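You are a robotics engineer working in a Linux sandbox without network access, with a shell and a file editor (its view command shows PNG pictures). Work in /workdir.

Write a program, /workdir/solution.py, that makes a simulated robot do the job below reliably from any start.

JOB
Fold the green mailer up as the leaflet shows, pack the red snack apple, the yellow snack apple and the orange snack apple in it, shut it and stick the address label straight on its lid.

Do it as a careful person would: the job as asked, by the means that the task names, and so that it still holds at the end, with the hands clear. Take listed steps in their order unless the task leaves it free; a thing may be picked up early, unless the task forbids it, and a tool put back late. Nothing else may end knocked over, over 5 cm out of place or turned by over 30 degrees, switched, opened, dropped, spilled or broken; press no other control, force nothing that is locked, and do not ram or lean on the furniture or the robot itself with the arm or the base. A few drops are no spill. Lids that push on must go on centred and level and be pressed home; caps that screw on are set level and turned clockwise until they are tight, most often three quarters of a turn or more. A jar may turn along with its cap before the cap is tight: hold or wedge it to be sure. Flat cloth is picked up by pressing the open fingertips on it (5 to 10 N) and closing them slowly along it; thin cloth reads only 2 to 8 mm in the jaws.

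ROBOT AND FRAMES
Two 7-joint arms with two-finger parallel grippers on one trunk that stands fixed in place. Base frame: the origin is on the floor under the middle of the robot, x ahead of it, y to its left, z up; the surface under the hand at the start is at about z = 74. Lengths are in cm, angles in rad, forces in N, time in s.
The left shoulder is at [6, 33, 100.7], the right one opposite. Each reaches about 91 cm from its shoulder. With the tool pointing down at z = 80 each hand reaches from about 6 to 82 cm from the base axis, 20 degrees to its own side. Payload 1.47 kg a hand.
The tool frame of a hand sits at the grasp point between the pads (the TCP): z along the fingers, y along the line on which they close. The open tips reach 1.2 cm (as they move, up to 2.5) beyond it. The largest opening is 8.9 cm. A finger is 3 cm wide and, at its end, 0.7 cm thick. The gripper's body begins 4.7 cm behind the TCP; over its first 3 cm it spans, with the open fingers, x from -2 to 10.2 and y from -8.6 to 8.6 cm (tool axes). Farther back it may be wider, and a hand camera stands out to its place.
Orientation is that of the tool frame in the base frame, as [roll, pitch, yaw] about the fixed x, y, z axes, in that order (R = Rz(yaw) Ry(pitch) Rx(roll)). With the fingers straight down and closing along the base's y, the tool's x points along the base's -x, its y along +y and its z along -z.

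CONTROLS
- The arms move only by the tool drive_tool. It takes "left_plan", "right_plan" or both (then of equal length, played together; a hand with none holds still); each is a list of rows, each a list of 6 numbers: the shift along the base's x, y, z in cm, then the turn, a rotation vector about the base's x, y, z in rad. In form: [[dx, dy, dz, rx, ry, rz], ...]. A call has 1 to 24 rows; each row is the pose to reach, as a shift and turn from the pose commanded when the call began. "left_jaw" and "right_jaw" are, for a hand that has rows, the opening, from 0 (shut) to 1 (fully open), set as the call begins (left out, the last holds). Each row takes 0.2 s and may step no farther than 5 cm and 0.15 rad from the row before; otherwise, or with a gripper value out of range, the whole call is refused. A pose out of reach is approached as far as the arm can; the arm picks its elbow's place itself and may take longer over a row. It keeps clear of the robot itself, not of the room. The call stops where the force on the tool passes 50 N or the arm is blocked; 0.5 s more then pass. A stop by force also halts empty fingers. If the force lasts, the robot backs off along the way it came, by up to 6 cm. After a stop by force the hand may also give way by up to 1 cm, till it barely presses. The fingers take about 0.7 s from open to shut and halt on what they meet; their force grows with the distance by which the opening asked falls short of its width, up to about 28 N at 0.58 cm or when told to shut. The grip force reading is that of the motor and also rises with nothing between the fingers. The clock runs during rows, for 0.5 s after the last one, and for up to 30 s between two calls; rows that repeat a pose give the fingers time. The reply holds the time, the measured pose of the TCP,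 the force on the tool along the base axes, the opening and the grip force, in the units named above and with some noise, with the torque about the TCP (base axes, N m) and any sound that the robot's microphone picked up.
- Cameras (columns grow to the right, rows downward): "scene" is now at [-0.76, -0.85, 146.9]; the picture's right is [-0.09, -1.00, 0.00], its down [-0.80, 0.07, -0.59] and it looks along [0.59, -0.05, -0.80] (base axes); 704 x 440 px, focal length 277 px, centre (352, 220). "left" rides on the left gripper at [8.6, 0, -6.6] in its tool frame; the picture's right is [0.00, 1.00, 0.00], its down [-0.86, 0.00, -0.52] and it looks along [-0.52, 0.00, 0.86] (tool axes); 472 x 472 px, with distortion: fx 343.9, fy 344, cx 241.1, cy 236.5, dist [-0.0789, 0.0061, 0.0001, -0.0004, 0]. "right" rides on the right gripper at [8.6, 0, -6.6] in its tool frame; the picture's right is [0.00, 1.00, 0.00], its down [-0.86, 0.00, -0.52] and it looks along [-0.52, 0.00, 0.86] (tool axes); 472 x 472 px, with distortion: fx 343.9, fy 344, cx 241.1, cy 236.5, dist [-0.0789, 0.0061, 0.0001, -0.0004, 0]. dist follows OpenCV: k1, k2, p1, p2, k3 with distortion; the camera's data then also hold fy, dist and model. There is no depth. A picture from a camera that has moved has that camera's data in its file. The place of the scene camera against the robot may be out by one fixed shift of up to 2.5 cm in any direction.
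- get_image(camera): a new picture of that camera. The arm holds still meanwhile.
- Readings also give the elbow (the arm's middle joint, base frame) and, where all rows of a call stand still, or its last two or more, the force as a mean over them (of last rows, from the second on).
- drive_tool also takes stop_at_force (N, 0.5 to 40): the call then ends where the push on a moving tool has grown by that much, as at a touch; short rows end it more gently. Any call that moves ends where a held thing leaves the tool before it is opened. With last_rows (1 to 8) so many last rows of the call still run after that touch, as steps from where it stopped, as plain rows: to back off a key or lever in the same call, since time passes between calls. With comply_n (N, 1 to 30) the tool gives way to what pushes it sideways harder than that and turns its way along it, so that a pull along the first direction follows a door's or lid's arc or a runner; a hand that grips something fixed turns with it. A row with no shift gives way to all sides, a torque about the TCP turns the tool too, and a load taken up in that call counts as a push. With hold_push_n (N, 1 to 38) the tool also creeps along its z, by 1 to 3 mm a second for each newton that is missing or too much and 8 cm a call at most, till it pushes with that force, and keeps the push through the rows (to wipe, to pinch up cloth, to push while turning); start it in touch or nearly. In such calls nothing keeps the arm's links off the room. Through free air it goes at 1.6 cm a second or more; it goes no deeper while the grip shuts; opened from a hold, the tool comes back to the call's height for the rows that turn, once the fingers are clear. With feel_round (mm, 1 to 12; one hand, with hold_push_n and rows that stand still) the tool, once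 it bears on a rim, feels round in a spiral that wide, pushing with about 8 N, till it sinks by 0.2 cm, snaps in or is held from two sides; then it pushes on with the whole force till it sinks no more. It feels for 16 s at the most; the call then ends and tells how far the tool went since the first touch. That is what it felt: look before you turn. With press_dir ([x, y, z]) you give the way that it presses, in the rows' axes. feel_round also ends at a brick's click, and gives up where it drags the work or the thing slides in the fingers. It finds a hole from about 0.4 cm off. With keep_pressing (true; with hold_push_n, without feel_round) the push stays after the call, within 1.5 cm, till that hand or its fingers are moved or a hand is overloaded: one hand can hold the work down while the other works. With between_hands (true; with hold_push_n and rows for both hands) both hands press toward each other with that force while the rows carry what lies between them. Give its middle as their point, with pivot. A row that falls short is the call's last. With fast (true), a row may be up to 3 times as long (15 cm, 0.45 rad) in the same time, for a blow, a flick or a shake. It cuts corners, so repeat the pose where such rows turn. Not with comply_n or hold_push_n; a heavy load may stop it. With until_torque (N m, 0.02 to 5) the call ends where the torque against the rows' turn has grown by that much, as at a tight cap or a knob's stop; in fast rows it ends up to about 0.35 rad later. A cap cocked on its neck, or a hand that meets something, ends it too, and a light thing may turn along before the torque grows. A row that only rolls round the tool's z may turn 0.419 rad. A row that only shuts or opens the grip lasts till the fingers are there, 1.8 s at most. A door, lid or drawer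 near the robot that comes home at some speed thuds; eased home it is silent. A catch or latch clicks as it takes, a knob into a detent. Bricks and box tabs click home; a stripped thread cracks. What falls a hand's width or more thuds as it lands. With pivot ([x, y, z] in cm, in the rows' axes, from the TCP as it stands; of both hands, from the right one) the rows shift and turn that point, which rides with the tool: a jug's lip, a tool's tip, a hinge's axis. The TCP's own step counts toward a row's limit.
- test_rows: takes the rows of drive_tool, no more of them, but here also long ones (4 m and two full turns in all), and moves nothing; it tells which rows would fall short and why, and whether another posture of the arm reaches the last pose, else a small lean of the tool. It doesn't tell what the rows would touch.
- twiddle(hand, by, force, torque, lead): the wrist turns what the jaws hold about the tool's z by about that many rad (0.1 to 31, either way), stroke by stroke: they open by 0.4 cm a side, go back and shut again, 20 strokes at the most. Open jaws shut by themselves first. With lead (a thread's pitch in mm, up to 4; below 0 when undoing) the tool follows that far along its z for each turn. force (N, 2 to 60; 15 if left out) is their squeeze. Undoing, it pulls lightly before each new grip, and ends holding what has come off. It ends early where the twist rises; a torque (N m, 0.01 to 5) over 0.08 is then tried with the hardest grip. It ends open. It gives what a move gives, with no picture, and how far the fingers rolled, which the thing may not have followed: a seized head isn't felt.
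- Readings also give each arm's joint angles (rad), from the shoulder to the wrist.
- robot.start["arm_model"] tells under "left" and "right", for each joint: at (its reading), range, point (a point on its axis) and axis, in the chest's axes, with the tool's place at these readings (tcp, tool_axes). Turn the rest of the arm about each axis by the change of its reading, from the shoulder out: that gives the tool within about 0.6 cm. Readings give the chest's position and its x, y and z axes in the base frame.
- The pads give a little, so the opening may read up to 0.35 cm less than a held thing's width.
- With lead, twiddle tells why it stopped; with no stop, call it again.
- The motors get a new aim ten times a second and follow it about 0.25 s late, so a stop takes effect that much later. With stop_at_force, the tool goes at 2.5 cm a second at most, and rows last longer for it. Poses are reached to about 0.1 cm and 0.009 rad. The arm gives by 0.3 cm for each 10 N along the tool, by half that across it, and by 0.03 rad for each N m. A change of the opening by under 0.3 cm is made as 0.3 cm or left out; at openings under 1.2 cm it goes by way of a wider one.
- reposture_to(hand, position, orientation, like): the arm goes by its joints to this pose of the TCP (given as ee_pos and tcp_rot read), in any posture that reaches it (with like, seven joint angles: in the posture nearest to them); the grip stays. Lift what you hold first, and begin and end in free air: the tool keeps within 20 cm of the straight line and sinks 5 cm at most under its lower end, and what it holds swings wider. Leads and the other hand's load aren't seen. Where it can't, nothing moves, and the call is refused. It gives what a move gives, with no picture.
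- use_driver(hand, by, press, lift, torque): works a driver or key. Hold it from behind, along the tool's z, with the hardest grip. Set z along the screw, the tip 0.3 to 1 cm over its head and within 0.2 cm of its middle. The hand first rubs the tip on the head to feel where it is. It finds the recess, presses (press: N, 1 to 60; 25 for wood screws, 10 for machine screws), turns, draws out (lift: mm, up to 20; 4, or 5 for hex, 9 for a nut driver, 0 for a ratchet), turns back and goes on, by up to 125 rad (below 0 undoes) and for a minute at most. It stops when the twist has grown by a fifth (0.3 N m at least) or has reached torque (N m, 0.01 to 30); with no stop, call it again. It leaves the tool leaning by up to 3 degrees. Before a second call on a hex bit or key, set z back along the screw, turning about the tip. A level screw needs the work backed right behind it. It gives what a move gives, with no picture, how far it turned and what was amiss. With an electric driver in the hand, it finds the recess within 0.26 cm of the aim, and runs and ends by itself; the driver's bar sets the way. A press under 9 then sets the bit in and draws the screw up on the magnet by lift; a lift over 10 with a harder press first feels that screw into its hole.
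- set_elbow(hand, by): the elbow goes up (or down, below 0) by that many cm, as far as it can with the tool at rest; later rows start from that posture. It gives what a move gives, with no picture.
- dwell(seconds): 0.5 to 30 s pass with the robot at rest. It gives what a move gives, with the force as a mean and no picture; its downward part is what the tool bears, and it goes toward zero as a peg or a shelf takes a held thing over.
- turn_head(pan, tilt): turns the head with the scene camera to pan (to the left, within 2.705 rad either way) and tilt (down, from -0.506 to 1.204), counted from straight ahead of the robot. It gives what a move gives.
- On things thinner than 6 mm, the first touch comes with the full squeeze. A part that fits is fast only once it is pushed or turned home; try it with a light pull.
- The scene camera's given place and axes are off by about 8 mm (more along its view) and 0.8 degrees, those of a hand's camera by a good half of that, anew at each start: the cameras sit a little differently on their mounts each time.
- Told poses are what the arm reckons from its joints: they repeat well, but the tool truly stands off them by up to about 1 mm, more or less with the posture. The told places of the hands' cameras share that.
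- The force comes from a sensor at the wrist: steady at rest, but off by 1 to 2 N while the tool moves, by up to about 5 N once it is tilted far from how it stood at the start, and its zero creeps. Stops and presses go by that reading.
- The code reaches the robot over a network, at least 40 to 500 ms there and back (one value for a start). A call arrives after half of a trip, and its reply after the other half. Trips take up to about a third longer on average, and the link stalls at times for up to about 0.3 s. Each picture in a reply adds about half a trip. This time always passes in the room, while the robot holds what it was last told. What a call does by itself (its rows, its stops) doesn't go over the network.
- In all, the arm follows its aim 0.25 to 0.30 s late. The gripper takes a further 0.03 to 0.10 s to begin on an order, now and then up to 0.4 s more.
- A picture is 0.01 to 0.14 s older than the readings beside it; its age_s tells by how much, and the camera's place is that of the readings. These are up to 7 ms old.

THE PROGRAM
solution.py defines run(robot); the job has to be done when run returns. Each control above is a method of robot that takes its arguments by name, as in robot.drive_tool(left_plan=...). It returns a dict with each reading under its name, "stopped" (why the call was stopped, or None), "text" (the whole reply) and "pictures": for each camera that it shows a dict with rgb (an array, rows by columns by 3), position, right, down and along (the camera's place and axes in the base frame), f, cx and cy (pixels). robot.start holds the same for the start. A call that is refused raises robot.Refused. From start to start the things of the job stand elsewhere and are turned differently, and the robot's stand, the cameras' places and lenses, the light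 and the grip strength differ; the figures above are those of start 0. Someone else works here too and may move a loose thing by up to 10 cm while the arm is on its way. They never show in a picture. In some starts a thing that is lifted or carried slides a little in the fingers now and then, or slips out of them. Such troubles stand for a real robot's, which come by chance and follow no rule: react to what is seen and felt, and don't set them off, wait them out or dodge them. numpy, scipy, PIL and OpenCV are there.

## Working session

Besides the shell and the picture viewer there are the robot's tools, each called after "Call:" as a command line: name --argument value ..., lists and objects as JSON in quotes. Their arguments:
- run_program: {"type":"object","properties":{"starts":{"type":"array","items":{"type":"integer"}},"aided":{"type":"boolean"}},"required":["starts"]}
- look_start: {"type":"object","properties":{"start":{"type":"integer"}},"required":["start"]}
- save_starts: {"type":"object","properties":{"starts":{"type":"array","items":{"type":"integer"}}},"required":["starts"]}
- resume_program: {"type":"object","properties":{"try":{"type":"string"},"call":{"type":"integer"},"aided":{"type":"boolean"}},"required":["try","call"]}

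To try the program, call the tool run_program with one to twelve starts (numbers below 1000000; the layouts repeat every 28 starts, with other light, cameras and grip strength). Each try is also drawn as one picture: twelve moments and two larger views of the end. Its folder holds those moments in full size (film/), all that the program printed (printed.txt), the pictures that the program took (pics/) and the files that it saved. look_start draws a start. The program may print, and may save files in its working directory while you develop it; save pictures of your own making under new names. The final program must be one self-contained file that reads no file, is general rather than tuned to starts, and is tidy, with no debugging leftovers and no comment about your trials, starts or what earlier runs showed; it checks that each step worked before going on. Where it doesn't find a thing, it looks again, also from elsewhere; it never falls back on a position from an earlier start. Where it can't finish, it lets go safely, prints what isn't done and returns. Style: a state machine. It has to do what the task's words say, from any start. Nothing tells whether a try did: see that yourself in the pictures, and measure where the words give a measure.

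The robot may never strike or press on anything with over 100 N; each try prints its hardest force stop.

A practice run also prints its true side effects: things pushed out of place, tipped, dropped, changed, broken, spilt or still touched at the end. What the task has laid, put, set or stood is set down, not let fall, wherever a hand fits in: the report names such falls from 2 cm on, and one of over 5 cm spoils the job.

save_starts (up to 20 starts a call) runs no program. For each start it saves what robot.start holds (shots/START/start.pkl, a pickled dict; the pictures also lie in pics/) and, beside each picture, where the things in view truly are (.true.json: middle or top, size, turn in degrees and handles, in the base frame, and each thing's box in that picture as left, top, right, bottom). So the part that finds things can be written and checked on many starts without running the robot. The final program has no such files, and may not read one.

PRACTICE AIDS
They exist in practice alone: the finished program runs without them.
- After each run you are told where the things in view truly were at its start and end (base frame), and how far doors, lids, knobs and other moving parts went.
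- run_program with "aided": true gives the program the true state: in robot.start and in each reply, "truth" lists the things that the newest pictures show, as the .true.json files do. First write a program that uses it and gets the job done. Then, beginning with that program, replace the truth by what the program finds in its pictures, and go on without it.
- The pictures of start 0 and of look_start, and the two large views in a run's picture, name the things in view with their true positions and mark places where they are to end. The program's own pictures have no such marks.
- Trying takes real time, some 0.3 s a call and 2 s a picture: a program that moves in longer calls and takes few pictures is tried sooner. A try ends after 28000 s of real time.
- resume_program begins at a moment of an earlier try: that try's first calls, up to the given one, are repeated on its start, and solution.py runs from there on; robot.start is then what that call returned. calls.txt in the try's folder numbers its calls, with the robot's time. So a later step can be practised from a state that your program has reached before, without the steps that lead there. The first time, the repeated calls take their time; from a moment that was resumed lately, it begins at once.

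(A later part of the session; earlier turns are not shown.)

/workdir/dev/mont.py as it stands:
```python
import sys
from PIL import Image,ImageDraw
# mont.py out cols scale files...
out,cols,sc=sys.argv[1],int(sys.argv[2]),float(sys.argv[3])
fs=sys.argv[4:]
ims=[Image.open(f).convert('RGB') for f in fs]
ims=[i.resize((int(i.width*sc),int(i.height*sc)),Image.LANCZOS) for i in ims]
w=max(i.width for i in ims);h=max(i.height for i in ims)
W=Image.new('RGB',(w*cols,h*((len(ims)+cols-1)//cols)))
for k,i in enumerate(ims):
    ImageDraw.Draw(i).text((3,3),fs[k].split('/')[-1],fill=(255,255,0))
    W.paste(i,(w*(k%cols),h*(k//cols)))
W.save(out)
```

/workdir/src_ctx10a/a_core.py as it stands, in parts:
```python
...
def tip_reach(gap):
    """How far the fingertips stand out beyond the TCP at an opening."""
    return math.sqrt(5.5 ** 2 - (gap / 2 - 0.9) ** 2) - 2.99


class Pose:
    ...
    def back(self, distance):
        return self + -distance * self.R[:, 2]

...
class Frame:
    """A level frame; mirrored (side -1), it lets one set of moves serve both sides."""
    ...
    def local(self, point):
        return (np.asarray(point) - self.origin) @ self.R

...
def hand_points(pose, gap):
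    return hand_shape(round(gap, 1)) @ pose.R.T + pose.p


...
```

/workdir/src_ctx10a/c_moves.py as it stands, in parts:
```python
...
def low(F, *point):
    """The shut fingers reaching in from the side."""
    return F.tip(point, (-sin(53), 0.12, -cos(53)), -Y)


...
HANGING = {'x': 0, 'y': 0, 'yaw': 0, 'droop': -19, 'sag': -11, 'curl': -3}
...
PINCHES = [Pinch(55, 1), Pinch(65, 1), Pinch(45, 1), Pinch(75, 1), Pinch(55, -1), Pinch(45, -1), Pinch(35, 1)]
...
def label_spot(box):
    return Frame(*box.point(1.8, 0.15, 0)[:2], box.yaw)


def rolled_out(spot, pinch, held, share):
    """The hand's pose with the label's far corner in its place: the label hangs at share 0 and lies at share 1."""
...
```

Call:
run_program --starts '[18,2,6,8,9,16,24,14]' --aided true

```text
start 18: the program ran to its end; ended at 380 s after 208 calls; force stops 0; side effects: none; picture: runs/050_start18/film.png
truly, at the start (base frame, cm): green mailer middle [70.0, -12.4, 74.1], turned 82.0 degrees; snack apple middle [37.6, -45.4, 76.5], turned 63.0 degrees; green mailer inside top [69.6, -12.4, 74.3], turned 82.0 degrees; snack apple middle [54.7, -51.9, 76.6], turned -42.0 degrees; snack apple middle [52.5, -40.3, 76.6], turned 176.0 degrees; address label middle [41.8, 11.5, 81.5], turned -102.0 degrees; label feeder middle [45.0, 10.8, 77.7], turned -102.0 degrees; green mailer right lid wing middle [53.3, 1.9, 74.1], turned to 0.0 degrees (shut 90.0, open 0.0); green mailer tuck flap middle [42.9, -8.5, 74.1], turned to -0.0 degrees (shut 90.0, open 0.0); green mailer lid middle [51.7, -9.8, 74.1], turned to -0.0 degrees (shut 90.0, open 0.0); green mailer right back ear middle [62.7, 1.4, 74.1], turned to 0.0 degrees (shut 90.0, open 0.0); green mailer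 back wall middle [60.8, -11.1, 74.1], turned to -0.0 degrees (shut 90.0, open 0.0); green mailer left lid wing middle [50.0, -21.5, 74.1], turned to 0.0 degrees (shut 90.0, open 0.0); green mailer right outer wall middle [72.0, 1.2, 74.1], turned to -0.0 degrees (shut 90.0, open 0.0); green mailer left back ear middle [59.1, -23.6, 74.1], turned to 0.0 degrees (shut 90.0, open 0.0); green mailer right wall top middle [72.5, 5.0, 74.1], turned to 0.0 degrees (shut 90.0, open 0.0)
truly, at the end (base frame, cm): green mailer middle [39.0, -23.2, 74.1], turned -92.0 degrees; snack apple middle [38.9, -59.9, 76.5], turned 44.0 degrees; green mailer inside top [39.4, -23.2, 74.3], turned -92.0 degrees; snack apple middle [54.9, -59.8, 76.6], turned -49.0 degrees; snack apple middle [47.0, -62.1, 76.6], turned 90.0 degrees; address label middle [41.8, 11.5, 81.5], turned -102.0 degrees; green mailer right lid wing middle [52.2, -35.5, 84.2], turned to 0.0 degrees (shut 90.0, open 0.0); green mailer tuck flap middle [57.9, -24.0, 91.2], turned to 1.4 degrees (shut 90.0, open 0.0); green mailer lid middle [52.6, -23.7, 84.2], turned to 0.5 degrees (shut 90.0, open 0.0); green mailer right back ear middle [46.5, -36.2, 76.8], turned to 0.0 degrees (shut 90.0, open 0.0); green mailer right outer wall middle [38.5, -37.0, 74.2], turned to 0.0 degrees (shut 90.0, open 0.0); green mailer right wall top middle [38.4, -40.8, 74.2], turned to -0.1 degrees (shut 90.0, open 0.0); green mailer right inner wall middle [38.2, -44.5, 74.2], turned to 0.0 degrees (shut 90.0, open 0.0); green mailer right front ear middle [29.3, -35.5, 74.2], turned to 0.1 degrees (shut 90.0, open 0.0); green mailer back wall middle [47.0, -23.5, 76.9], turned to 52.0 degrees (shut 90.0, open 0.0); green mailer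 left lid wing middle [53.1, -12.0, 84.2], turned to 0.1 degrees (shut 90.0, open 0.0)
truly, parts that move: green mailer right lid wing turns from 90 (shut) to 0 (open) degrees: 0 at the start, 0 to 0 on the way, 0 at the end; green mailer tuck flap turns from 90 (shut) to 0 (open) degrees: -0 at the start, -0 to 2.3 on the way, 1.4 at the end; green mailer lid turns from 90 (shut) to 0 (open) degrees: -0 at the start, -0 to 10.5 on the way, 0.5 at the end; green mailer right back ear turns from 90 (shut) to 0 (open) degrees: 0 at the start, 0 to 0 on the way, 0 at the end; green mailer back wall turns from 90 (shut) to 0 (open) degrees: -0 at the start, -0.7 to 121.7 on the way, 52 at the end; green mailer left lid wing turns from 90 (shut) to 0 (open) degrees: 0 at the start, 0 to 0.1 on the way, 0.1 at the end; green mailer right outer wall turns from 90 (shut) to 0 (open) degrees: -0 at the start, -0.1 to -0 on the way, 0 at the end; green mailer left back ear turns from 90 (shut) to 0 (open) degrees: 0 at the start, 0 to 0 on the way, 0 at the end
slide: there is no room to turn the blank
front wall: the left arm fell short
front wall: the left arm fell short
front wall: the left arm fell short
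Not done: front wall, right ears, left ears, left flap, left latch, right flap, right latch, place, pack, right wing, left wing, tuck, crease, shut, peel, stick, smooth

start 2: the program ran to its end; ended at 881 s after 546 calls; force stops 0; side effects: none; picture: runs/050_start2/film.png
truly, at the start (base frame, cm): green mailer middle [46.7, 5.4, 74.1], turned -102.0 degrees; snack apple middle [56.3, -20.4, 76.5], turned -96.0 degrees; green mailer inside top [47.1, 5.4, 74.3], turned -102.0 degrees; snack apple middle [39.7, -33.9, 76.6], turned 71.0 degrees; snack apple middle [66.0, -25.4, 76.6], turned 25.0 degrees; address label middle [55.3, 37.2, 81.5], turned -70.0 degrees; green mailer left front ear middle [40.3, 19.7, 74.1], turned to -0.0 degrees (shut 90.0, open 0.0); green mailer left outer wall middle [49.6, 18.9, 74.1], turned to -0.0 degrees (shut 90.0, open 0.0); green mailer front wall middle [37.6, 7.4, 74.1], turned to 0.0 degrees (shut 90.0, open 0.0); green mailer left wall top middle [50.3, 22.7, 74.1], turned to 0.0 degrees (shut 90.0, open 0.0); green mailer right inner wall middle [42.3, -15.4, 74.1], turned to 0.0 degrees (shut 90.0, open 0.0); green mailer right wall top middle [43.1, -11.8, 74.1], turned to 0.0 degrees (shut 90.0, open 0.0); green mailer left inner wall middle [51.1, 26.3, 74.1], turned to 0.0 degrees (shut 90.0, open 0.0); green mailer left back ear middle [58.3, 15.9, 74.1], turned to 0.0 degrees (shut 90.0, open 0.0); green mailer right outer wall middle [43.9, -8.1, 74.1], turned to -0.0 degrees (shut 90.0, open 0.0); green mailer back wall middle [55.9, 3.5, 74.1], turned to -0.0 degrees (shut 90.0, open 0.0)
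truly, at the end (base frame, cm): address label middle [48.1, -7.3, 81.0], turned -101.0 degrees; green mailer right wall top middle [46.4, -15.3, 81.1], turned to 87.3 degrees (shut 90.0, open 0.0); label feeder middle [58.5, 38.3, 77.7], turned -69.0 degrees; green mailer right outer wall middle [46.4, -15.7, 77.6], turned to 89.6 degrees (shut 90.0, open 0.0); green mailer right front ear middle [43.2, -14.7, 77.5], turned to 89.5 degrees (shut 90.0, open 0.0); green mailer right inner wall middle [46.5, -14.9, 77.7], turned to 92.1 degrees (shut 90.0, open 0.0); green mailer right lid wing middle [46.8, -14.0, 78.3], turned to 103.2 degrees (shut 90.0, open 0.0)
truly, parts that move: green mailer left front ear turns from 90 (shut) to 0 (open) degrees: -0 at the start, -38.9 to 172 on the way, 89.5 at the end; green mailer left outer wall turns from 90 (shut) to 0 (open) degrees: -0 at the start, -0.1 to 90.4 on the way, 89.6 at the end; green mailer front wall turns from 90 (shut) to 0 (open) degrees: 0 at the start, -3.7 to 161.5 on the way, 89.4 at the end; green mailer left wall top turns from 90 (shut) to 0 (open) degrees: 0 at the start, 0 to 99.2 on the way, 86.1 at the end; green mailer right inner wall turns from 90 (shut) to 0 (open) degrees: 0 at the start, 0 to 109.8 on the way, 92.1 at the end; green mailer right wall top turns from 90 (shut) to 0 (open) degrees: 0 at the start, 0 to 99.7 on the way, 87.3 at the end; green mailer left inner wall turns from 90 (shut) to 0 (open) degrees: 0 at the start, 0 to 109.1 on the way, 93.3 at the end; green mailer left back ear turns from 90 (shut) to 0 (open) degrees: 0 at the start, 0 to 172 on the way, 89.5 at the end
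The mailer is folded, packed, shut and labelled.

start 6: the program ran to its end; ended at 1121 s after 582 calls; force stops 0; side effects: none; picture: runs/050_start6/film.png
truly, at the start (base frame, cm): green mailer middle [50.9, -4.6, 74.1], turned -65.0 degrees; snack apple middle [34.2, -29.7, 76.5], turned -71.0 degrees; green mailer inside top [51.3, -4.4, 74.3], turned -65.0 degrees; snack apple middle [59.2, -39.6, 76.6], turned 93.0 degrees; snack apple middle [64.8, -28.1, 76.6], turned -144.0 degrees; address label middle [59.4, 23.1, 81.5], turned -61.0 degrees; green mailer left front ear middle [37.3, 2.9, 74.1], turned to -0.0 degrees (shut 90.0, open 0.0); green mailer right front ear middle [47.9, -20.0, 74.1], turned to -0.0 degrees (shut 90.0, open 0.0); green mailer left outer wall middle [45.1, 7.9, 74.1], turned to -0.0 degrees (shut 90.0, open 0.0); green mailer left wall top middle [43.5, 11.3, 74.1], turned to 0.0 degrees (shut 90.0, open 0.0); green mailer left inner wall middle [41.9, 14.7, 74.1], turned to 0.0 degrees (shut 90.0, open 0.0); green mailer front wall middle [42.5, -8.6, 74.1], turned to 0.0 degrees (shut 90.0, open 0.0); green mailer right wall top middle [58.4, -20.6, 74.1], turned to 0.0 degrees (shut 90.0, open 0.0); green mailer right outer wall middle [56.8, -17.1, 74.1], turned to -0.0 degrees (shut 90.0, open 0.0); green mailer right inner wall middle [60.0, -23.9, 74.1], turned to 0.0 degrees (shut 90.0, open 0.0); green mailer left back ear middle [54.0, 10.7, 74.1], turned to 0.0 degrees (shut 90.0, open 0.0)
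truly, at the end (base frame, cm): address label middle [48.7, -7.5, 81.0], turned -103.0 degrees; green mailer right wall top middle [46.9, -15.4, 81.1], turned to 87.2 degrees (shut 90.0, open 0.0); green mailer right outer wall middle [46.8, -15.8, 77.6], turned to 89.6 degrees (shut 90.0, open 0.0)
truly, parts that move: green mailer left front ear turns from 90 (shut) to 0 (open) degrees: -0 at the start, -78.1 to 172 on the way, 89.5 at the end; green mailer right front ear turns from 90 (shut) to 0 (open) degrees: -0 at the start, -78.1 to 172 on the way, 89.5 at the end; green mailer left outer wall turns from 90 (shut) to 0 (open) degrees: -0 at the start, -0 to 90.4 on the way, 89.6 at the end; green mailer left wall top turns from 90 (shut) to 0 (open) degrees: 0 at the start, 0 to 99.3 on the way, 88.2 at the end; green mailer left inner wall turns from 90 (shut) to 0 (open) degrees: 0 at the start, 0 to 108.6 on the way, 91.2 at the end; green mailer front wall turns from 90 (shut) to 0 (open) degrees: 0 at the start, -4.1 to 161.5 on the way, 89.4 at the end; green mailer right wall top turns from 90 (shut) to 0 (open) degrees: 0 at the start, 0 to 99.4 on the way, 87.2 at the end; green mailer right outer wall turns from 90 (shut) to 0 (open) degrees: -0 at the start, -0 to 90.4 on the way, 89.6 at the end
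peel: the label does not come off
The mailer is folded, packed, shut and labelled.

start 8: the program ran to its end; ended at 1013 s after 555 calls; force stops 0; side effects: none; picture: runs/050_start8/film.png
truly, at the start (base frame, cm): green mailer middle [50.8, 8.8, 74.1], turned -95.0 degrees; snack apple middle [42.3, -13.4, 76.6], turned -105.0 degrees; green mailer inside top [51.2, 8.8, 74.3], turned -95.0 degrees; snack apple middle [50.6, -23.7, 76.6], turned 142.0 degrees; snack apple middle [69.3, -23.0, 76.6], turned 130.0 degrees; address label middle [67.6, 39.3, 81.5], turned -124.0 degrees; green mailer left front ear middle [42.7, 22.2, 74.1], turned to -0.0 degrees (shut 90.0, open 0.0); green mailer front wall middle [41.5, 9.6, 74.1], turned to 0.0 degrees (shut 90.0, open 0.0); green mailer right inner wall middle [49.0, -12.4, 74.1], turned to -0.0 degrees (shut 90.0, open 0.0); green mailer left outer wall middle [52.0, 22.6, 74.1], turned to -0.0 degrees (shut 90.0, open 0.0); green mailer right wall top middle [49.3, -8.7, 74.1], turned to -0.0 degrees (shut 90.0, open 0.0); green mailer left wall top middle [52.4, 26.4, 74.1], turned to 0.0 degrees (shut 90.0, open 0.0); green mailer right outer wall middle [49.6, -4.9, 74.1], turned to -0.0 degrees (shut 90.0, open 0.0); green mailer right front ear middle [40.5, -2.9, 74.1], turned to -0.0 degrees (shut 90.0, open 0.0); green mailer left inner wall middle [52.7, 30.1, 74.1], turned to 0.0 degrees (shut 90.0, open 0.0); green mailer left back ear middle [61.1, 20.6, 74.1], turned to 0.0 degrees (shut 90.0, open 0.0)
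truly, at the end (base frame, cm): address label middle [48.1, -3.2, 81.0], turned -100.0 degrees; green mailer right wall top middle [46.5, -11.4, 81.1], turned to 90.3 degrees (shut 90.0, open 0.0)
truly, parts that move: green mailer left front ear turns from 90 (shut) to 0 (open) degrees: -0 at the start, -78.8 to 172 on the way, 89.5 at the end; green mailer front wall turns from 90 (shut) to 0 (open) degrees: 0 at the start, -4 to 161.6 on the way, 89.4 at the end; green mailer right inner wall turns from 90 (shut) to 0 (open) degrees: -0 at the start, -0 to 109.4 on the way, 89.1 at the end; green mailer left outer wall turns from 90 (shut) to 0 (open) degrees: -0 at the start, -0 to 90.4 on the way, 89.6 at the end; green mailer right wall top turns from 90 (shut) to 0 (open) degrees: -0 at the start, -0 to 99.6 on the way, 90.3 at the end; green mailer left wall top turns from 90 (shut) to 0 (open) degrees: 0 at the start, 0 to 99.2 on the way, 85.8 at the end; green mailer right outer wall turns from 90 (shut) to 0 (open) degrees: -0 at the start, -0 to 90.4 on the way, 89.6 at the end; green mailer right front ear turns from 90 (shut) to 0 (open) degrees: -0 at the start, -78.8 to 172 on the way, 89.5 at the end
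The mailer is folded, packed, shut and labelled.

start 9: the program ran to its end; ended at 1010 s after 564 calls; force stops 0; side effects: none; picture: runs/050_start9/film.png
truly, at the start (base frame, cm): green mailer middle [54.5, 8.8, 74.1], turned -102.0 degrees; snack apple middle [47.5, -33.2, 76.5], turned 149.0 degrees; green mailer inside top [54.9, 8.7, 74.3], turned -102.0 degrees; snack apple middle [63.2, -27.5, 76.6], turned -23.0 degrees; snack apple middle [69.9, -16.4, 76.6], turned -100.0 degrees; address label middle [60.2, 43.2, 81.5], turned -122.0 degrees; green mailer left front ear middle [48.2, 23.1, 74.1], turned to -0.0 degrees (shut 90.0, open 0.0); green mailer front wall middle [45.4, 10.8, 74.1], turned to 0.0 degrees (shut 90.0, open 0.0); green mailer right inner wall middle [49.9, -12.0, 74.1], turned to 0.0 degrees (shut 90.0, open 0.0); green mailer left outer wall middle [57.5, 22.2, 74.1], turned to -0.0 degrees (shut 90.0, open 0.0); green mailer right wall top middle [50.7, -8.4, 74.1], turned to 0.0 degrees (shut 90.0, open 0.0); green mailer left wall top middle [58.3, 25.9, 74.1], turned to 0.0 degrees (shut 90.0, open 0.0); green mailer right outer wall middle [51.5, -4.7, 74.1], turned to -0.0 degrees (shut 90.0, open 0.0); green mailer right front ear middle [42.8, -1.6, 74.1], turned to -0.0 degrees (shut 90.0, open 0.0); green mailer left inner wall middle [59.1, 29.6, 74.1], turned to 0.0 degrees (shut 90.0, open 0.0); green mailer left back ear middle [66.2, 19.1, 74.1], turned to 0.0 degrees (shut 90.0, open 0.0)
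truly, at the end (base frame, cm): address label middle [48.4, -7.3, 81.0], turned -102.0 degrees; green mailer right wall top middle [46.5, -15.4, 81.1], turned to 89.8 degrees (shut 90.0, open 0.0); green mailer right outer wall middle [46.5, -15.7, 77.6], turned to 89.6 degrees (shut 90.0, open 0.0); green mailer right inner wall middle [46.6, -15.0, 77.7], turned to 89.6 degrees (shut 90.0, open 0.0); green mailer right lid wing middle [47.0, -14.0, 78.3], turned to 103.2 degrees (shut 90.0, open 0.0)
truly, parts that move: green mailer left front ear turns from 90 (shut) to 0 (open) degrees: -0 at the start, -78.8 to 172 on the way, 89.5 at the end; green mailer front wall turns from 90 (shut) to 0 (open) degrees: 0 at the start, -4.2 to 161.8 on the way, 89.4 at the end; green mailer right inner wall turns from 90 (shut) to 0 (open) degrees: 0 at the start, 0 to 108.8 on the way, 89.6 at the end; green mailer left outer wall turns from 90 (shut) to 0 (open) degrees: -0 at the start, -0 to 90.6 on the way, 89.6 at the end; green mailer right wall top turns from 90 (shut) to 0 (open) degrees: 0 at the start, 0 to 99.5 on the way, 89.8 at the end; green mailer left wall top turns from 90 (shut) to 0 (open) degrees: 0 at the start, 0 to 99.1 on the way, 88.8 at the end; green mailer right outer wall turns from 90 (shut) to 0 (open) degrees: -0 at the start, -0 to 90.4 on the way, 89.6 at the end; green mailer right front ear turns from 90 (shut) to 0 (open) degrees: -0 at the start, -78.8 to 172 on the way, 89.5 at the end
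The mailer is folded, packed, shut and labelled.

start 16: the program ran to its end; ended at 820 s after 475 calls; force stops 0; side effects: none; picture: runs/050_start16/film.png
truly, at the start (base frame, cm): green mailer middle [53.4, -0.9, 74.1], turned -107.0 degrees; snack apple middle [44.3, -44.3, 76.5], turned -83.0 degrees; green mailer inside top [53.8, -1.0, 74.3], turned -107.0 degrees; snack apple middle [58.2, -43.0, 76.6], turned -16.0 degrees; snack apple middle [60.1, -35.2, 76.6], turned 97.0 degrees; address label middle [45.8, 29.1, 81.5], turned -68.0 degrees; green mailer front wall middle [44.4, 1.9, 74.1], turned to 0.0 degrees (shut 90.0, open 0.0); green mailer right inner wall middle [47.2, -21.2, 74.1], turned to 0.0 degrees (shut 90.0, open 0.0); green mailer left front ear middle [48.2, 13.9, 74.1], turned to -0.0 degrees (shut 90.0, open 0.0); green mailer right front ear middle [40.9, -10.3, 74.1], turned to -0.0 degrees (shut 90.0, open 0.0); green mailer right wall top middle [48.3, -17.7, 74.1], turned to 0.0 degrees (shut 90.0, open 0.0); green mailer right outer wall middle [49.4, -14.1, 74.1], turned to -0.0 degrees (shut 90.0, open 0.0); green mailer left outer wall middle [57.4, 12.4, 74.1], turned to -0.0 degrees (shut 90.0, open 0.0); green mailer left wall top middle [58.5, 16.0, 74.1], turned to 0.0 degrees (shut 90.0, open 0.0); label feeder middle [48.8, 30.3, 77.7], turned -68.0 degrees; green mailer right back ear middle [58.5, -15.6, 74.1], turned to 0.0 degrees (shut 90.0, open 0.0)
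truly, at the end (base frame, cm): green mailer middle [48.3, -13.6, 74.1], turned -102.0 degrees; snack apple middle [45.7, -12.9, 76.8], turned -19.0 degrees; snack apple middle [48.8, -17.9, 76.9], turned 44.0 degrees; snack apple middle [50.7, -10.1, 76.9], turned -159.0 degrees; address label middle [45.8, 29.0, 81.5], turned -67.0 degrees; green mailer tuck flap middle [45.8, -13.1, 91.7], turned to 55.4 degrees (shut 90.0, open 0.0); green mailer right lid wing middle [47.4, -22.2, 85.0], turned to 103.5 degrees (shut 90.0, open 0.0); green mailer right wall top middle [46.2, -23.4, 81.1], turned to 87.3 degrees (shut 90.0, open 0.0); label feeder middle [48.9, 30.3, 77.7], turned -67.0 degrees; green mailer lid middle [51.4, -14.3, 86.2], turned to 26.1 degrees (shut 90.0, open 0.0); green mailer right outer wall middle [46.1, -23.8, 77.6], turned to 89.6 degrees (shut 90.0, open 0.0); green mailer right inner wall middle [46.3, -23.1, 77.7], turned to 92.1 degrees (shut 90.0, open 0.0)
truly, parts that move: green mailer front wall turns from 90 (shut) to 0 (open) degrees: 0 at the start, -3.8 to 161.6 on the way, 89.6 at the end; green mailer right inner wall turns from 90 (shut) to 0 (open) degrees: 0 at the start, 0 to 109.8 on the way, 92.1 at the end; green mailer left front ear turns from 90 (shut) to 0 (open) degrees: -0 at the start, -78.9 to 172 on the way, 89.5 at the end; green mailer right front ear turns from 90 (shut) to 0 (open) degrees: -0 at the start, -78.9 to 172 on the way, 89.5 at the end; green mailer right wall top turns from 90 (shut) to 0 (open) degrees: 0 at the start, 0 to 99.6 on the way, 87.3 at the end; green mailer right outer wall turns from 90 (shut) to 0 (open) degrees: -0 at the start, -0 to 90.4 on the way, 89.6 at the end;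 green mailer left outer wall turns from 90 (shut) to 0 (open) degrees: -0 at the start, -0 to 90.4 on the way, 89.6 at the end; green mailer left wall top turns from 90 (shut) to 0 (open) degrees: 0 at the start, 0 to 99.4 on the way, 86.7 at the end
shut: the left arm cannot reach [62. -9. 89.]
shut: the left arm cannot reach [62. -9. 89.]
shut: the left arm cannot reach [62. -9. 89.]
Not done: shut, peel, stick, smooth

start 24: the program ran to its end; ended at 945 s after 568 calls; force stops 0; side effects: none; picture: runs/050_start24/film.png
truly, at the start (base frame, cm): green mailer middle [45.7, -2.2, 74.1], turned -62.0 degrees; snack apple middle [33.9, -42.3, 76.5], turned 123.0 degrees; green mailer inside top [46.1, -2.0, 74.3], turned -62.0 degrees; snack apple middle [45.1, -45.6, 76.6], turned 44.0 degrees; snack apple middle [59.6, -33.3, 76.6], turned -159.0 degrees; address label middle [44.1, 30.5, 81.5], turned -75.0 degrees; green mailer back wall middle [54.0, 2.2, 74.1], turned to -0.0 degrees (shut 90.0, open 0.0); green mailer front wall middle [37.5, -6.6, 74.1], turned to 0.0 degrees (shut 90.0, open 0.0); green mailer left outer wall middle [39.3, 10.0, 74.1], turned to -0.0 degrees (shut 90.0, open 0.0); green mailer left back ear middle [48.0, 13.3, 74.1], turned to 0.0 degrees (shut 90.0, open 0.0); green mailer left front ear middle [31.7, 4.6, 74.1], turned to -0.0 degrees (shut 90.0, open 0.0); green mailer left wall top middle [37.5, 13.3, 74.1], turned to 0.0 degrees (shut 90.0, open 0.0); green mailer right outer wall middle [52.1, -14.4, 74.1], turned to -0.0 degrees (shut 90.0, open 0.0); green mailer right back ear middle [59.7, -9.1, 74.1], turned to 0.0 degrees (shut 90.0, open 0.0); green mailer lid middle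 [62.1, 6.4, 74.1], turned to -0.0 degrees (shut 90.0, open 0.0); green mailer right front ear middle [43.4, -17.7, 74.1], turned to -0.0 degrees (shut 90.0, open 0.0)
truly, at the end (base frame, cm): address label middle [48.5, -7.4, 81.0], turned -100.0 degrees; label feeder middle [47.3, 31.3, 77.7], turned -75.0 degrees; green mailer right wall top middle [46.8, -15.5, 81.1], turned to 86.9 degrees (shut 90.0, open 0.0); green mailer right outer wall middle [46.8, -15.8, 77.6], turned to 89.6 degrees (shut 90.0, open 0.0); green mailer right front ear middle [43.6, -14.9, 77.5], turned to 89.5 degrees (shut 90.0, open 0.0); green mailer right inner wall middle [46.9, -15.1, 77.7], turned to 92.5 degrees (shut 90.0, open 0.0)
truly, parts that move: green mailer back wall turns from 90 (shut) to 0 (open) degrees: -0 at the start, -0.7 to 121.6 on the way, 90.8 at the end; green mailer front wall turns from 90 (shut) to 0 (open) degrees: 0 at the start, -3.9 to 162.1 on the way, 89.4 at the end; green mailer left outer wall turns from 90 (shut) to 0 (open) degrees: -0 at the start, -0 to 90.4 on the way, 89.6 at the end; green mailer left back ear turns from 90 (shut) to 0 (open) degrees: 0 at the start, 0 to 172 on the way, 89.5 at the end; green mailer left front ear turns from 90 (shut) to 0 (open) degrees: -0 at the start, -78.8 to 172 on the way, 89.5 at the end; green mailer left wall top turns from 90 (shut) to 0 (open) degrees: 0 at the start, 0 to 99.3 on the way, 88.8 at the end; green mailer right outer wall turns from 90 (shut) to 0 (open) degrees: -0 at the start, -0 to 90.4 on the way, 89.6 at the end; green mailer right back ear turns from 90 (shut) to 0 (open) degrees: 0 at the start, 0 to 172 on the way, 89.5 at the end
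The mailer is folded, packed, shut and labelled.

start 14: the program ran to its end; ended at 943 s after 538 calls; force stops 0; side effects: none; picture: runs/050_start14/film.png
truly, at the start (base frame, cm): green mailer middle [50.5, -9.0, 74.1], turned -92.0 degrees; snack apple middle [48.9, -54.8, 76.5], turned 156.0 degrees; green mailer inside top [50.9, -9.1, 74.3], turned -92.0 degrees; snack apple middle [50.7, -44.4, 76.6], turned 49.0 degrees; snack apple middle [61.1, -47.5, 76.6], turned -100.0 degrees; address label middle [48.4, 23.8, 81.5], turned -77.0 degrees; green mailer left outer wall middle [51.0, 4.7, 74.1], turned to -0.0 degrees (shut 90.0, open 0.0); green mailer right inner wall middle [49.7, -30.3, 74.1], turned to 0.0 degrees (shut 90.0, open 0.0); green mailer left wall top middle [51.1, 8.5, 74.1], turned to 0.0 degrees (shut 90.0, open 0.0); green mailer left front ear middle [41.7, 3.9, 74.1], turned to -0.0 degrees (shut 90.0, open 0.0); green mailer left back ear middle [60.2, 3.2, 74.1], turned to 0.0 degrees (shut 90.0, open 0.0); green mailer left inner wall middle [51.3, 12.2, 74.1], turned to 0.0 degrees (shut 90.0, open 0.0); green mailer right wall top middle [49.8, -26.6, 74.1], turned to 0.0 degrees (shut 90.0, open 0.0); green mailer front wall middle [41.1, -8.7, 74.1], turned to 0.0 degrees (shut 90.0, open 0.0); green mailer back wall middle [59.8, -9.4, 74.1], turned to -0.0 degrees (shut 90.0, open 0.0); green mailer right outer wall middle [49.9, -22.8, 74.1], turned to -0.0 degrees (shut 90.0, open 0.0)
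truly, at the end (base frame, cm): address label middle [45.5, -6.9, 81.1], turned -100.0 degrees; green mailer right wall top middle [41.5, -13.9, 81.1], turned to 88.4 degrees (shut 90.0, open 0.0); label feeder middle [51.6, 24.4, 77.7], turned -76.0 degrees; green mailer right outer wall middle [41.5, -14.2, 77.6], turned to 89.6 degrees (shut 90.0, open 0.0); green mailer right inner wall middle [41.6, -13.5, 77.7], turned to 91.0 degrees (shut 90.0, open 0.0); green mailer right lid wing middle [42.0, -12.5, 78.3], turned to 103.1 degrees (shut 90.0, open 0.0)
truly, parts that move: green mailer left outer wall turns from 90 (shut) to 0 (open) degrees: -0 at the start, -0 to 90.4 on the way, 89.6 at the end; green mailer right inner wall turns from 90 (shut) to 0 (open) degrees: 0 at the start, 0 to 109.4 on the way, 91 at the end; green mailer left wall top turns from 90 (shut) to 0 (open) degrees: 0 at the start, 0 to 99.4 on the way, 94.6 at the end; green mailer left front ear turns from 90 (shut) to 0 (open) degrees: -0 at the start, -78.8 to 171.1 on the way, 89.5 at the end; green mailer left back ear turns from 90 (shut) to 0 (open) degrees: 0 at the start, 0 to 172 on the way, 89.5 at the end; green mailer left inner wall turns from 90 (shut) to 0 (open) degrees: 0 at the start, 0 to 108.1 on the way, 84.8 at the end; green mailer right wall top turns from 90 (shut) to 0 (open) degrees: 0 at the start, 0 to 99.6 on the way, 88.4 at the end; green mailer front wall turns from 90 (shut) to 0 (open) degrees: 0 at the start, -4 to 161.7 on the way, 89.4 at the end
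The label is not quite straight or not quite in its place.
The mailer is folded, packed, shut and labelled.
```

```bash
cd /workdir; for s in 2 6 8 9 24 14; do echo "--- $s"; grep -h "TROUBLE\|^LABEL\|REFUSED" runs/050_start$s/log.txt | cut -c1-200; done; python3 dev/mont.py dev/m.png 3 0.8 $(for s in 2 6 8 9 24 14; do ls runs/050_start$s/pics/*right.png | tail -1; done)
```

```text
--- 2
LABEL 464 78 {'x': 55.46, 'y': 37.26, 'yaw': -69.09} truth (55.3, 37.2, 81.5, -70.0, 0) (48.4, -5.6, 74.1, -101.0, 0)
LABEL 468 75 {'x': 55.55, 'y': 37.07, 'yaw': -69.56} truth (55.3, 37.2, 81.5, -70.0, 0) (48.4, -5.6, 74.1, -101.0, 0)
LABEL 484 76 {'x': 0.01, 'y': -0.09, 'yaw': 0.54, 'droop': -22.38, 'sag': -10.25, 'curl': -2.87} truth (47.2, -6.6, 87.1, -102.0, 33) (48.4, -5.6, 74.1, -101.0, 0)
LABEL 544 80 {'x': 48.14, 'y': -7.3, 'yaw': -100.73} truth (48.1, -7.3, 81.0, -101.0, 2) (48.4, -5.5, 74.1, -101.0, 0)
--- 6
LABEL 478 79 {'x': 59.43, 'y': 23.26, 'yaw': -60.64} truth (59.4, 23.1, 81.5, -61.0, 0) (49.1, -5.7, 74.1, -103.0, 0)
LABEL 482 73 {'x': 59.69, 'y': 22.97, 'yaw': -60.74} truth (59.4, 23.1, 81.5, -61.0, 0) (49.1, -5.7, 74.1, -103.0, 0)
TROUBLE peel the label does not come off
LABEL 498 77 {'x': 59.48, 'y': 23.02, 'yaw': -60.06} truth (59.5, 22.9, 81.5, -60.0, 0) None
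LABEL 503 69 {'x': 59.73, 'y': 22.77, 'yaw': -60.45} truth (59.5, 22.9, 81.5, -60.0, 0) None
LABEL 519 70 {'x': 0.3, 'y': -0.08, 'yaw': 1.71, 'droop': -24.29, 'sag': -12.69, 'curl': -3.12} truth (47.7, -7.0, 87.1, -103.0, 34) (49.1, -5.7, 74.1, -103.0, 0)
LABEL 580 60 {'x': 48.57, 'y': -7.71, 'yaw': -102.34} truth (48.7, -7.5, 81.0, -103.0, 2) (49.1, -5.7, 74.1, -103.0, 0)
--- 8
LABEL 474 52 {'x': 67.73, 'y': 39.25, 'yaw': -124.04} truth (67.6, 39.3, 81.5, -124.0, 0) (48.3, -1.6, 74.1, -101.0, 0)
LABEL 477 45 {'x': 67.8, 'y': 38.64, 'yaw': -125.05} truth (67.6, 39.3, 81.5, -124.0, 0) (48.3, -1.6, 74.1, -101.0, 0)
LABEL 493 72 {'x': 0.18, 'y': -0.0, 'yaw': 0.8, 'droop': -22.99, 'sag': -10.54, 'curl': -2.81} truth (47.2, -2.8, 87.2, -102.0, 33) (48.3, -1.6, 74.1, -101.0, 0)
LABEL 552 78 {'x': 48.05, 'y': -3.37, 'yaw': -100.2} truth (48.1, -3.2, 81.0, -100.0, 2) (48.3, -1.5, 74.1, -100.0, 0)
--- 9
LABEL 483 52 {'x': 60.17, 'y': 43.25, 'yaw': -121.72} truth (60.2, 43.2, 81.5, -122.0, 0) (48.8, -5.6, 74.1, -103.0, 0)
LABEL 487 37 {'x': 60.2, 'y': 42.63, 'yaw': -122.21} truth (60.2, 43.2, 81.5, -122.0, 0) (48.8, -5.6, 74.1, -103.0, 0)
LABEL 503 68 {'x': -0.16, 'y': 0.08, 'yaw': 0.88, 'droop': -22.32, 'sag': -9.77, 'curl': -2.89} truth (47.8, -6.3, 87.1, -104.0, 33) (48.8, -5.6, 74.1, -103.0, 0)
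LABEL 562 68 {'x': 48.37, 'y': -7.21, 'yaw': -101.84} truth (48.4, -7.3, 81.0, -102.0, 2) (48.7, -5.6, 74.1, -102.0, 0)
--- 24
LABEL 486 76 {'x': 44.24, 'y': 30.55, 'yaw': -75.18} truth (44.1, 30.5, 81.5, -75.0, 0) (48.7, -5.9, 74.1, -101.0, 0)
LABEL 490 67 {'x': 44.51, 'y': 30.54, 'yaw': -75.29} truth (44.1, 30.5, 81.5, -75.0, 0) (48.7, -5.9, 74.1, -101.0, 0)
LABEL 506 73 {'x': -0.15, 'y': -0.15, 'yaw': -0.01, 'droop': -22.68, 'sag': -9.39, 'curl': -2.62} truth (47.5, -6.7, 87.3, -103.0, 33) (48.7, -5.9, 74.1, -101.0, 0)
LABEL 566 80 {'x': 48.36, 'y': -7.43, 'yaw': -100.38} truth (48.5, -7.4, 81.0, -100.0, 2) (48.7, -5.7, 74.1, -101.0, 0)
--- 14
LABEL 456 74 {'x': 48.29, 'y': 23.79, 'yaw': -76.63} truth (48.4, 23.8, 81.5, -77.0, 0) (45.3, -5.4, 74.1, -102.0, 0)
LABEL 460 71 {'x': 48.46, 'y': 23.47, 'yaw': -77.01} truth (48.4, 23.8, 81.5, -77.0, 0) (45.3, -5.4, 74.1, -102.0, 0)
LABEL 477 79 {'x': -0.1, 'y': 0.01, 'yaw': 0.35, 'droop': -21.15, 'sag': -10.03, 'curl': -2.94} truth (44.2, -6.4, 87.1, -102.0, 33) (45.3, -5.4, 74.1, -102.0, 0)
LABEL 536 62 {'x': 45.51, 'y': -6.76, 'yaw': -99.34} truth (45.5, -6.9, 81.1, -100.0, 2) (43.5, -4.0, 74.1, -101.0, 0)
```

View /workdir/dev/m.png

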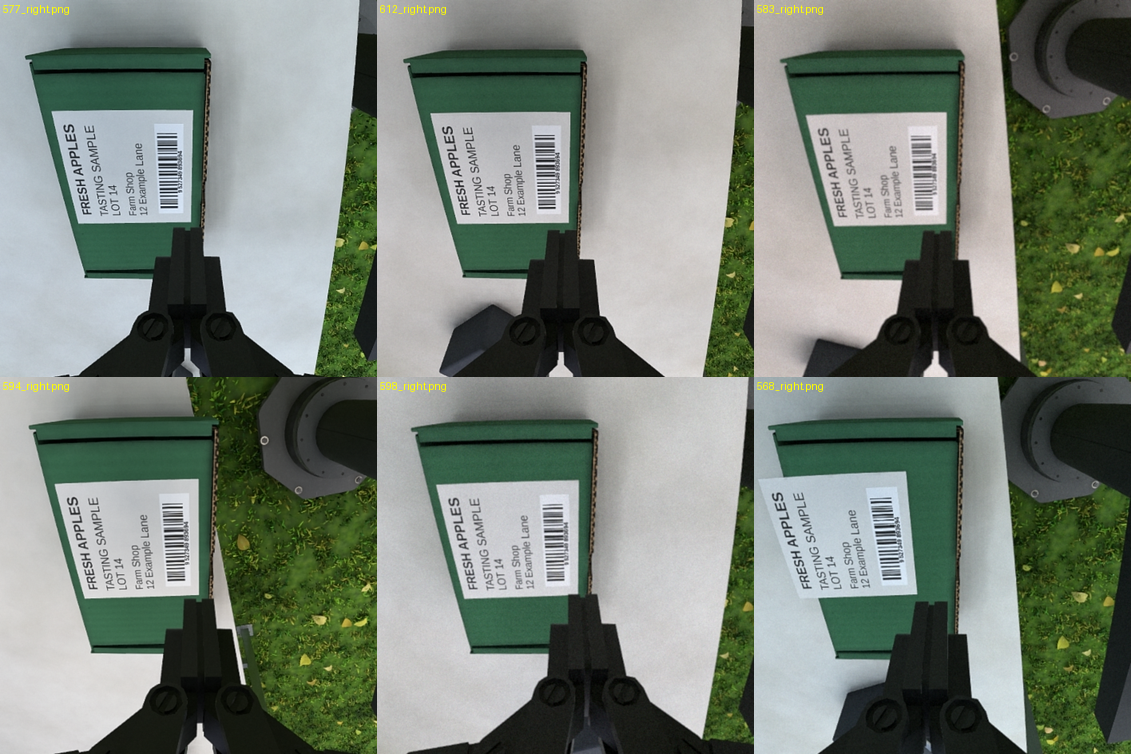

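```bash
cd /workdir && cat dev/lg.sh; W=170 dev/lg.sh runs/050_start14/log.txt '== stick' '== smooth' | head -50; echo; W=170 dev/lg.sh runs/050_start24/log.txt 'LABEL 506' '== smooth' | head -30
```

```text
#!/bin/bash
# dev/lg.sh log 'from-regex' 'to-regex' : compact log view
sed -n "/$2/,/${3:-^END}/p" $1 | grep -vE " pic (scene|left|right)| dwell" | sed -E 's/ J\[[^]]*\] E\[[^]]*\]//g; s/ mm [0-9.]+ stray [0-9.]+ cpu [0-9.]+//; s/travel\/travel/tr/; s/the force on the tool changed by as much.*//; s/  +/ /g; s/\[ /[/g' | cut -c1-${W:-200}
== stick call 465 t=843 apples []
 466 846s lookout/tr R [17.93 -2.92 16.95] F[-1 0 0] g0.0
SEE 468 (45.13,-5.43,-101.0) err [-0.06 0.16 0.1 ] -1.0 tilt 0 | front=91/89 back=90/91 lid=91/91 tuck=88/88 Router=90/90 Rtop=85/88 Rinner=95/91 RfrontE=92 RbackE=95 Rwi
 469 850s hover_label/tr L [-1.31 -4.68 21.09] F[3 1 0] g0.03
 470 852s stick/hover_label L [-1.22 -4.69 15.11] F[4 1 0] g0.03
 473 855s hanging_label/tr R [3.22 6.27 26.65] F[-1 0 0] g0.0
 476 859s hanging_label/tr R [8.03 0.25 26.76] F[-1 0 0] g0.0
LABEL 477 79 {'x': -0.1, 'y': 0.01, 'yaw': 0.35, 'droop': -21.15, 'sag': -10.03, 'curl': -2.94} truth (44.2, -6.4, 87.1, -102.0, 33) (45.3, -5.4, 74.1, -102.0, 0)
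SEE 479 (45.20,-5.41,-100.7) err [-0.03 0.09 0.1 ] -1.3 tilt 0 | front=91/89 back=90/91 lid=91/91 tuck=88/88 Router=90/90 Rtop=85/88 Rinner=95/91 RfrontE=92 RbackE=95 Rwi
 480 862s stick/lay_label L [-0.12 -3.24 13.29] F[4 1 0] g0.03
 481 867s stick/lay_label L [-0.18 -3.7 10.09] F[8 0 29] g0.03
 482 868s lay_label/tr l [-0.19 -3.7 10.05] F[9 0 28] g0.03 R [5.15 3.31 12.2 ] F[-1 0 0] g0.0
 483 870s stick/lay_label/dab l [-0.35 -3.31 9.8 ] F[9 7 23] g0.03 R [4.9 3.8 8.92] F[0 1 15] g0.0
 484 871s stick/lay_label/dab l [-0.34 -3.19 10.16] F[3 1 4] g0.03 R [4.99 3.8 8.31] F[0 1 0] g0.0 STOP stopped in row 3 (right hand): 
 485 872s stick/lay_label/dab l [-0.34 -3.17 10.16] F[3 1 4] g0.03 R [5.02 3.78 9.23] F[0 0 0] g0.0
 486 873s stick/lay_label/dab R [2.3 3.58 8.18] F[5 1 5] g0.0
 487 874s stick/lay_label/dab R [2.12 3.54 8.16] F[1 1 1] g0.0 STOP stopped in row 3 (right hand): 
 488 875s stick/lay_label/dab R [2.14 3.34 8.98] F[-1 0 0] g0.0
 489 876s stick/lay_label/dab R [5.08 0.2 7.87] F[-1 1 0] g0.0
 490 878s stick/lay_label/dab R [5.12 0.22 7.15] F[0 0 0] g0.0 STOP stopped in row 5 (right hand): 
 491 879s stick/lay_label/dab R [5.11 0.18 8.06] F[0 0 0] g0.0
 492 880s stick/lay_label R [3.77 1.25 8.42] F[0 0 0] g0.0
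 493 881s stick/lay_label/press R [3.76 1.17 7.89] F[0 0 0] g0.0
 494 883s stick/lay_label/press R [3.73 1.3 7.4 ] F[0 0 2] g0.0
 495 884s lay_label/press/bear R [3.73 1.31 7.39] F[2 -2 6] g0.0
 496 884s stick/lay_label/grip L [-0.22 -2.83 10.46] F[7 4 8] g1.45 r [3.72 1.3 7.36] F[1 -1 5] g0.0
 497 886s stick/lay_label L [-2.5 -5.53 11.2 ] F[3 1 0] g1.59 r [3.57 1.32 7.35] F[-2 0 5] g0.0
 498 888s stick/lay_label L [-12.5 -8.47 23.27] F[3 1 -1] g1.59 r [3.58 1.31 7.35] F[-1 0 5] g0.0
 499 890s stick/lay_label R [9.71 1.2 16.12] F[0 0 0] g0.0
== smooth call 499 t=890 apples []

LABEL 506 73 {'x': -0.15, 'y': -0.15, 'yaw': -0.01, 'droop': -22.68, 'sag': -9.39, 'curl': -2.62} truth (47.5, -6.7, 87.3, -103.0, 33) (48.7, -5.9, 74.1, -101.0, 0)
SEE 508 (48.61,-5.81,-100.9) err [0.07 0.11 0.1 ] -0.1 tilt 0 | front=89/89 back=90/91 lid=93/91 tuck=88/88 Router=90/90 Rtop=85/87 Rinner=95/92 RfrontE=92/90 RbackE=95 R
 509 866s stick/lay_label L [-0.13 -2.71 13.36] F[0 0 0] g0.04
 510 870s stick/lay_label L [-0.69 -3.55 8.97] F[0 0 0] g0.04
 511 872s lay_label/tr R [5.2 3.48 12.19] F[0 -1 0] g0.0
 512 873s stick/lay_label/dab R [5.18 3.44 7.85] F[0 -1 0] g0.0
 513 875s stick/lay_label/dab R [5.19 3.46 7.11] F[0 -1 1] g0.0 STOP stopped in row 6 (right hand): 
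 514 876s stick/lay_label/dab R [5.22 3.42 7.95] F[0 -1 0] g0.0
 515 877s stick/lay_label/dab R [2.15 3.48 7.92] F[0 -1 0] g0.0
 516 878s stick/lay_label/dab R [2.16 3.52 7.1 ] F[0 -1 1] g0.0 STOP stopped in row 5 (right hand): 
 517 879s stick/lay_label/dab R [2.15 3.48 7.99] F[0 -1 0] g0.0
 518 880s stick/lay_label/dab R [5.13 0.35 7.89] F[0 -1 0] g0.0
 519 882s stick/lay_label/dab R [5.1 0.41 6.97] F[0 -1 1] g0.0 STOP stopped in row 6 (right hand): 
 520 883s stick/lay_label/dab R [5.13 0.36 7.84] F[0 -1 0] g0.0
 521 884s stick/lay_label R [3.84 1.34 8.4 ] F[0 -1 0] g0.0
 522 885s stick/lay_label/press R [3.72 1.27 7.94] F[0 -1 0] g0.0
 523 886s stick/lay_label/press R [3.76 1.31 7.25] F[0 -1 1] g0.0
 524 887s lay_label/press/bear R [3.75 1.32 7.23] F[1 -2 4] g0.0
 525 888s lay_label/press/bear R [3.75 1.33 7.23] F[1 -3 6] g0.0
 526 889s stick/lay_label/grip L [-0.62 -3.55 8.96] F[0 0 0] g1.59 r [3.75 1.34 7.23] F[1 -3 6] g0.0
 527 890s stick/lay_label L [-2.6 -6.09 10.17] F[0 0 0] g1.59 r [3.63 1.32 7.23] F[0 -2 6] g0.0
 528 892s stick/lay_label L [-12.62 -9.05 22.13] F[0 0 0] g1.59 r [3.63 1.33 7.23] F[0 -2 6] g0.0
 529 894s stick/lay_label R [9.68 1.29 15.91] F[0 0 0] g0.0
== smooth call 529 t=894 apples []
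```

```bash
cd /workdir && grep -E "^  (480|481|483) " runs/050_start14/log.txt | cut -c1-260; grep -E "^  (509|510) " runs/050_start24/log.txt | cut -c1-200; cat > dev/snap.py <<'EOF'
import pickle, zlib, base64, sys, glob
def snap(run, state): 
    return pickle.loads(zlib.decompress(base64.b64decode(open(sorted(glob.glob(f'/workdir/runs/{run}/snap_*_{state}.txt'))[0]).read())))
EOF
cat > /tmp/t.py <<'EOF'
exec(open('dev/snap.py').read())
exec(''.join(open(f'src/{n}.py').read() for n in ('a_core', 'b_sight', 'c_moves', 'd_plan')))
np.set_printoptions(precision=1, suppress=True, linewidth=170)
for s in (2, 6, 8, 9, 24, 14): S = snap(f'050_start{s}', 'stick'); print(s, S['pinch'], np.array(S['feeder']))
box = Frame(45.2, -5.4, -100.7); spot = label_spot(box); feeder = Frame(*S['feeder'])
for pinch in PINCHES:
    P = rolled_out(spot, pinch, HANGING, 1); pts = box.local(hand_points(P, 0)); low = pts[np.argsort(pts[:, 2])[:4]]
    print(pinch, 'tip', box.local(P.back(-tip_reach(0)).p), 'z', P.R[:, 2] @ box.R, 'low', low.tolist() and low.round(1).tolist())
EOF
python3 /tmp/t.py
```

```text
  480 862s stick/lay_label L [-0.12 -3.24 13.29] F[4 1 0] g0.03 J[-0.3  0.4  0.6  2.5  1.9  1.2  1.9] E[ 23  34 125]
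  481 867s stick/lay_label L [-0.18 -3.7  10.09] F[ 8  0 29] g0.03 J[-0.2  0.5  0.6  2.4  1.8  1.   2.5] E[ 24  34 125]
  483 870s stick/lay_label/dab l [-0.35 -3.31  9.8 ] F[ 9  7 23] g0.03 J[-0.2  0.5  0.6  2.4  1.7  1.   2.5] E[ 23  34 125] R [4.9  3.8  8.92] F[ 0  1 15] g0.0 J[ 0.2  0.2  0.3  2.2 -0.1  0.8  2.3] E[ 15 -30 129]
  509 866s stick/lay_label L [-0.13 -2.71 13.36] F[0 0 0] g0.04 J[-0.4  0.5  0.8  2.4  2.1  1.   1.8] E[ 23  35 125]
  510 870s stick/lay_label L [-0.69 -3.55  8.97] F[0 0 0] g0.04 J[-0.3  0.5  0.8  2.4  1.9  0.8  2.4] E[ 24  35 124]
2 (65, 1) [ 55.5  37.3 -69.1]
6 (65, 1) [ 59.5  23.  -60.1]
8 (45, -1) [  67.7   39.3 -124. ]
9 (55, -1) [  60.2   43.3 -121.7]
24 (65, 1) [ 44.2  30.6 -75.2]
14 (75, 1) [ 48.3  23.8 -76.6]
Pinch(heading=55, camera=1) tip [-0.9 -3.6  8.9] z [ 0.8  0.5 -0.3] low [[-9.5, -10.1, 6.9], [-6.6, -7.4, 7.1], [-11.2, -11.1, 7.5], [-1.8, -2.9, 7.6]]
Pinch(heading=65, camera=1) tip [-0.9 -3.7  9. ] z [ 0.9  0.3 -0.2] low [[-10.1, -9.0, 6.0], [-11.9, -9.7, 6.5], [-6.8, -6.7, 6.6], [-5.5, -5.3, 7.4]]
Pinch(heading=45, camera=1) tip [-0.9 -3.5  8.8] z [ 0.7  0.6 -0.4] low [[-6.1, -8.0, 7.6], [-2.0, -3.0, 7.6], [-8.7, -11.2, 7.6], [-5.1, -6.3, 8.1]]
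Pinch(heading=75, camera=1) tip [-0.9 -3.8  9. ] z [ 1.   0.2 -0.2] low [[-10.4, -7.7, 5.1], [-12.4, -8.1, 5.4], [-6.9, -5.9, 6.0], [-13.8, -5.7, 6.4]]
Pinch(heading=55, camera=-1) tip [-0.9 -3.6  8.9] z [ 0.8  0.5 -0.3] low [[-12.6, -1.5, 4.5], [-14.8, -2.7, 5.4], [-10.5, -3.9, 6.3], [-16.9, -4.0, 6.3]]
Pinch(heading=45, camera=-1) tip [-0.9 -3.5  8.8] z [ 0.7  0.6 -0.4] low [[-13.2, -3.1, 5.7], [-15.1, -4.6, 6.8], [-10.5, -5.2, 7.2], [-6.1, -8.0, 7.6]]
Pinch(heading=35, camera=1) tip [-0.9 -3.3  8.7] z [ 0.6  0.7 -0.5] low [[-2.2, -3.0, 7.6], [-5.5, -8.6, 7.9], [-7.6, -12.0, 8.2], [-4.7, -6.7, 8.4]]
```

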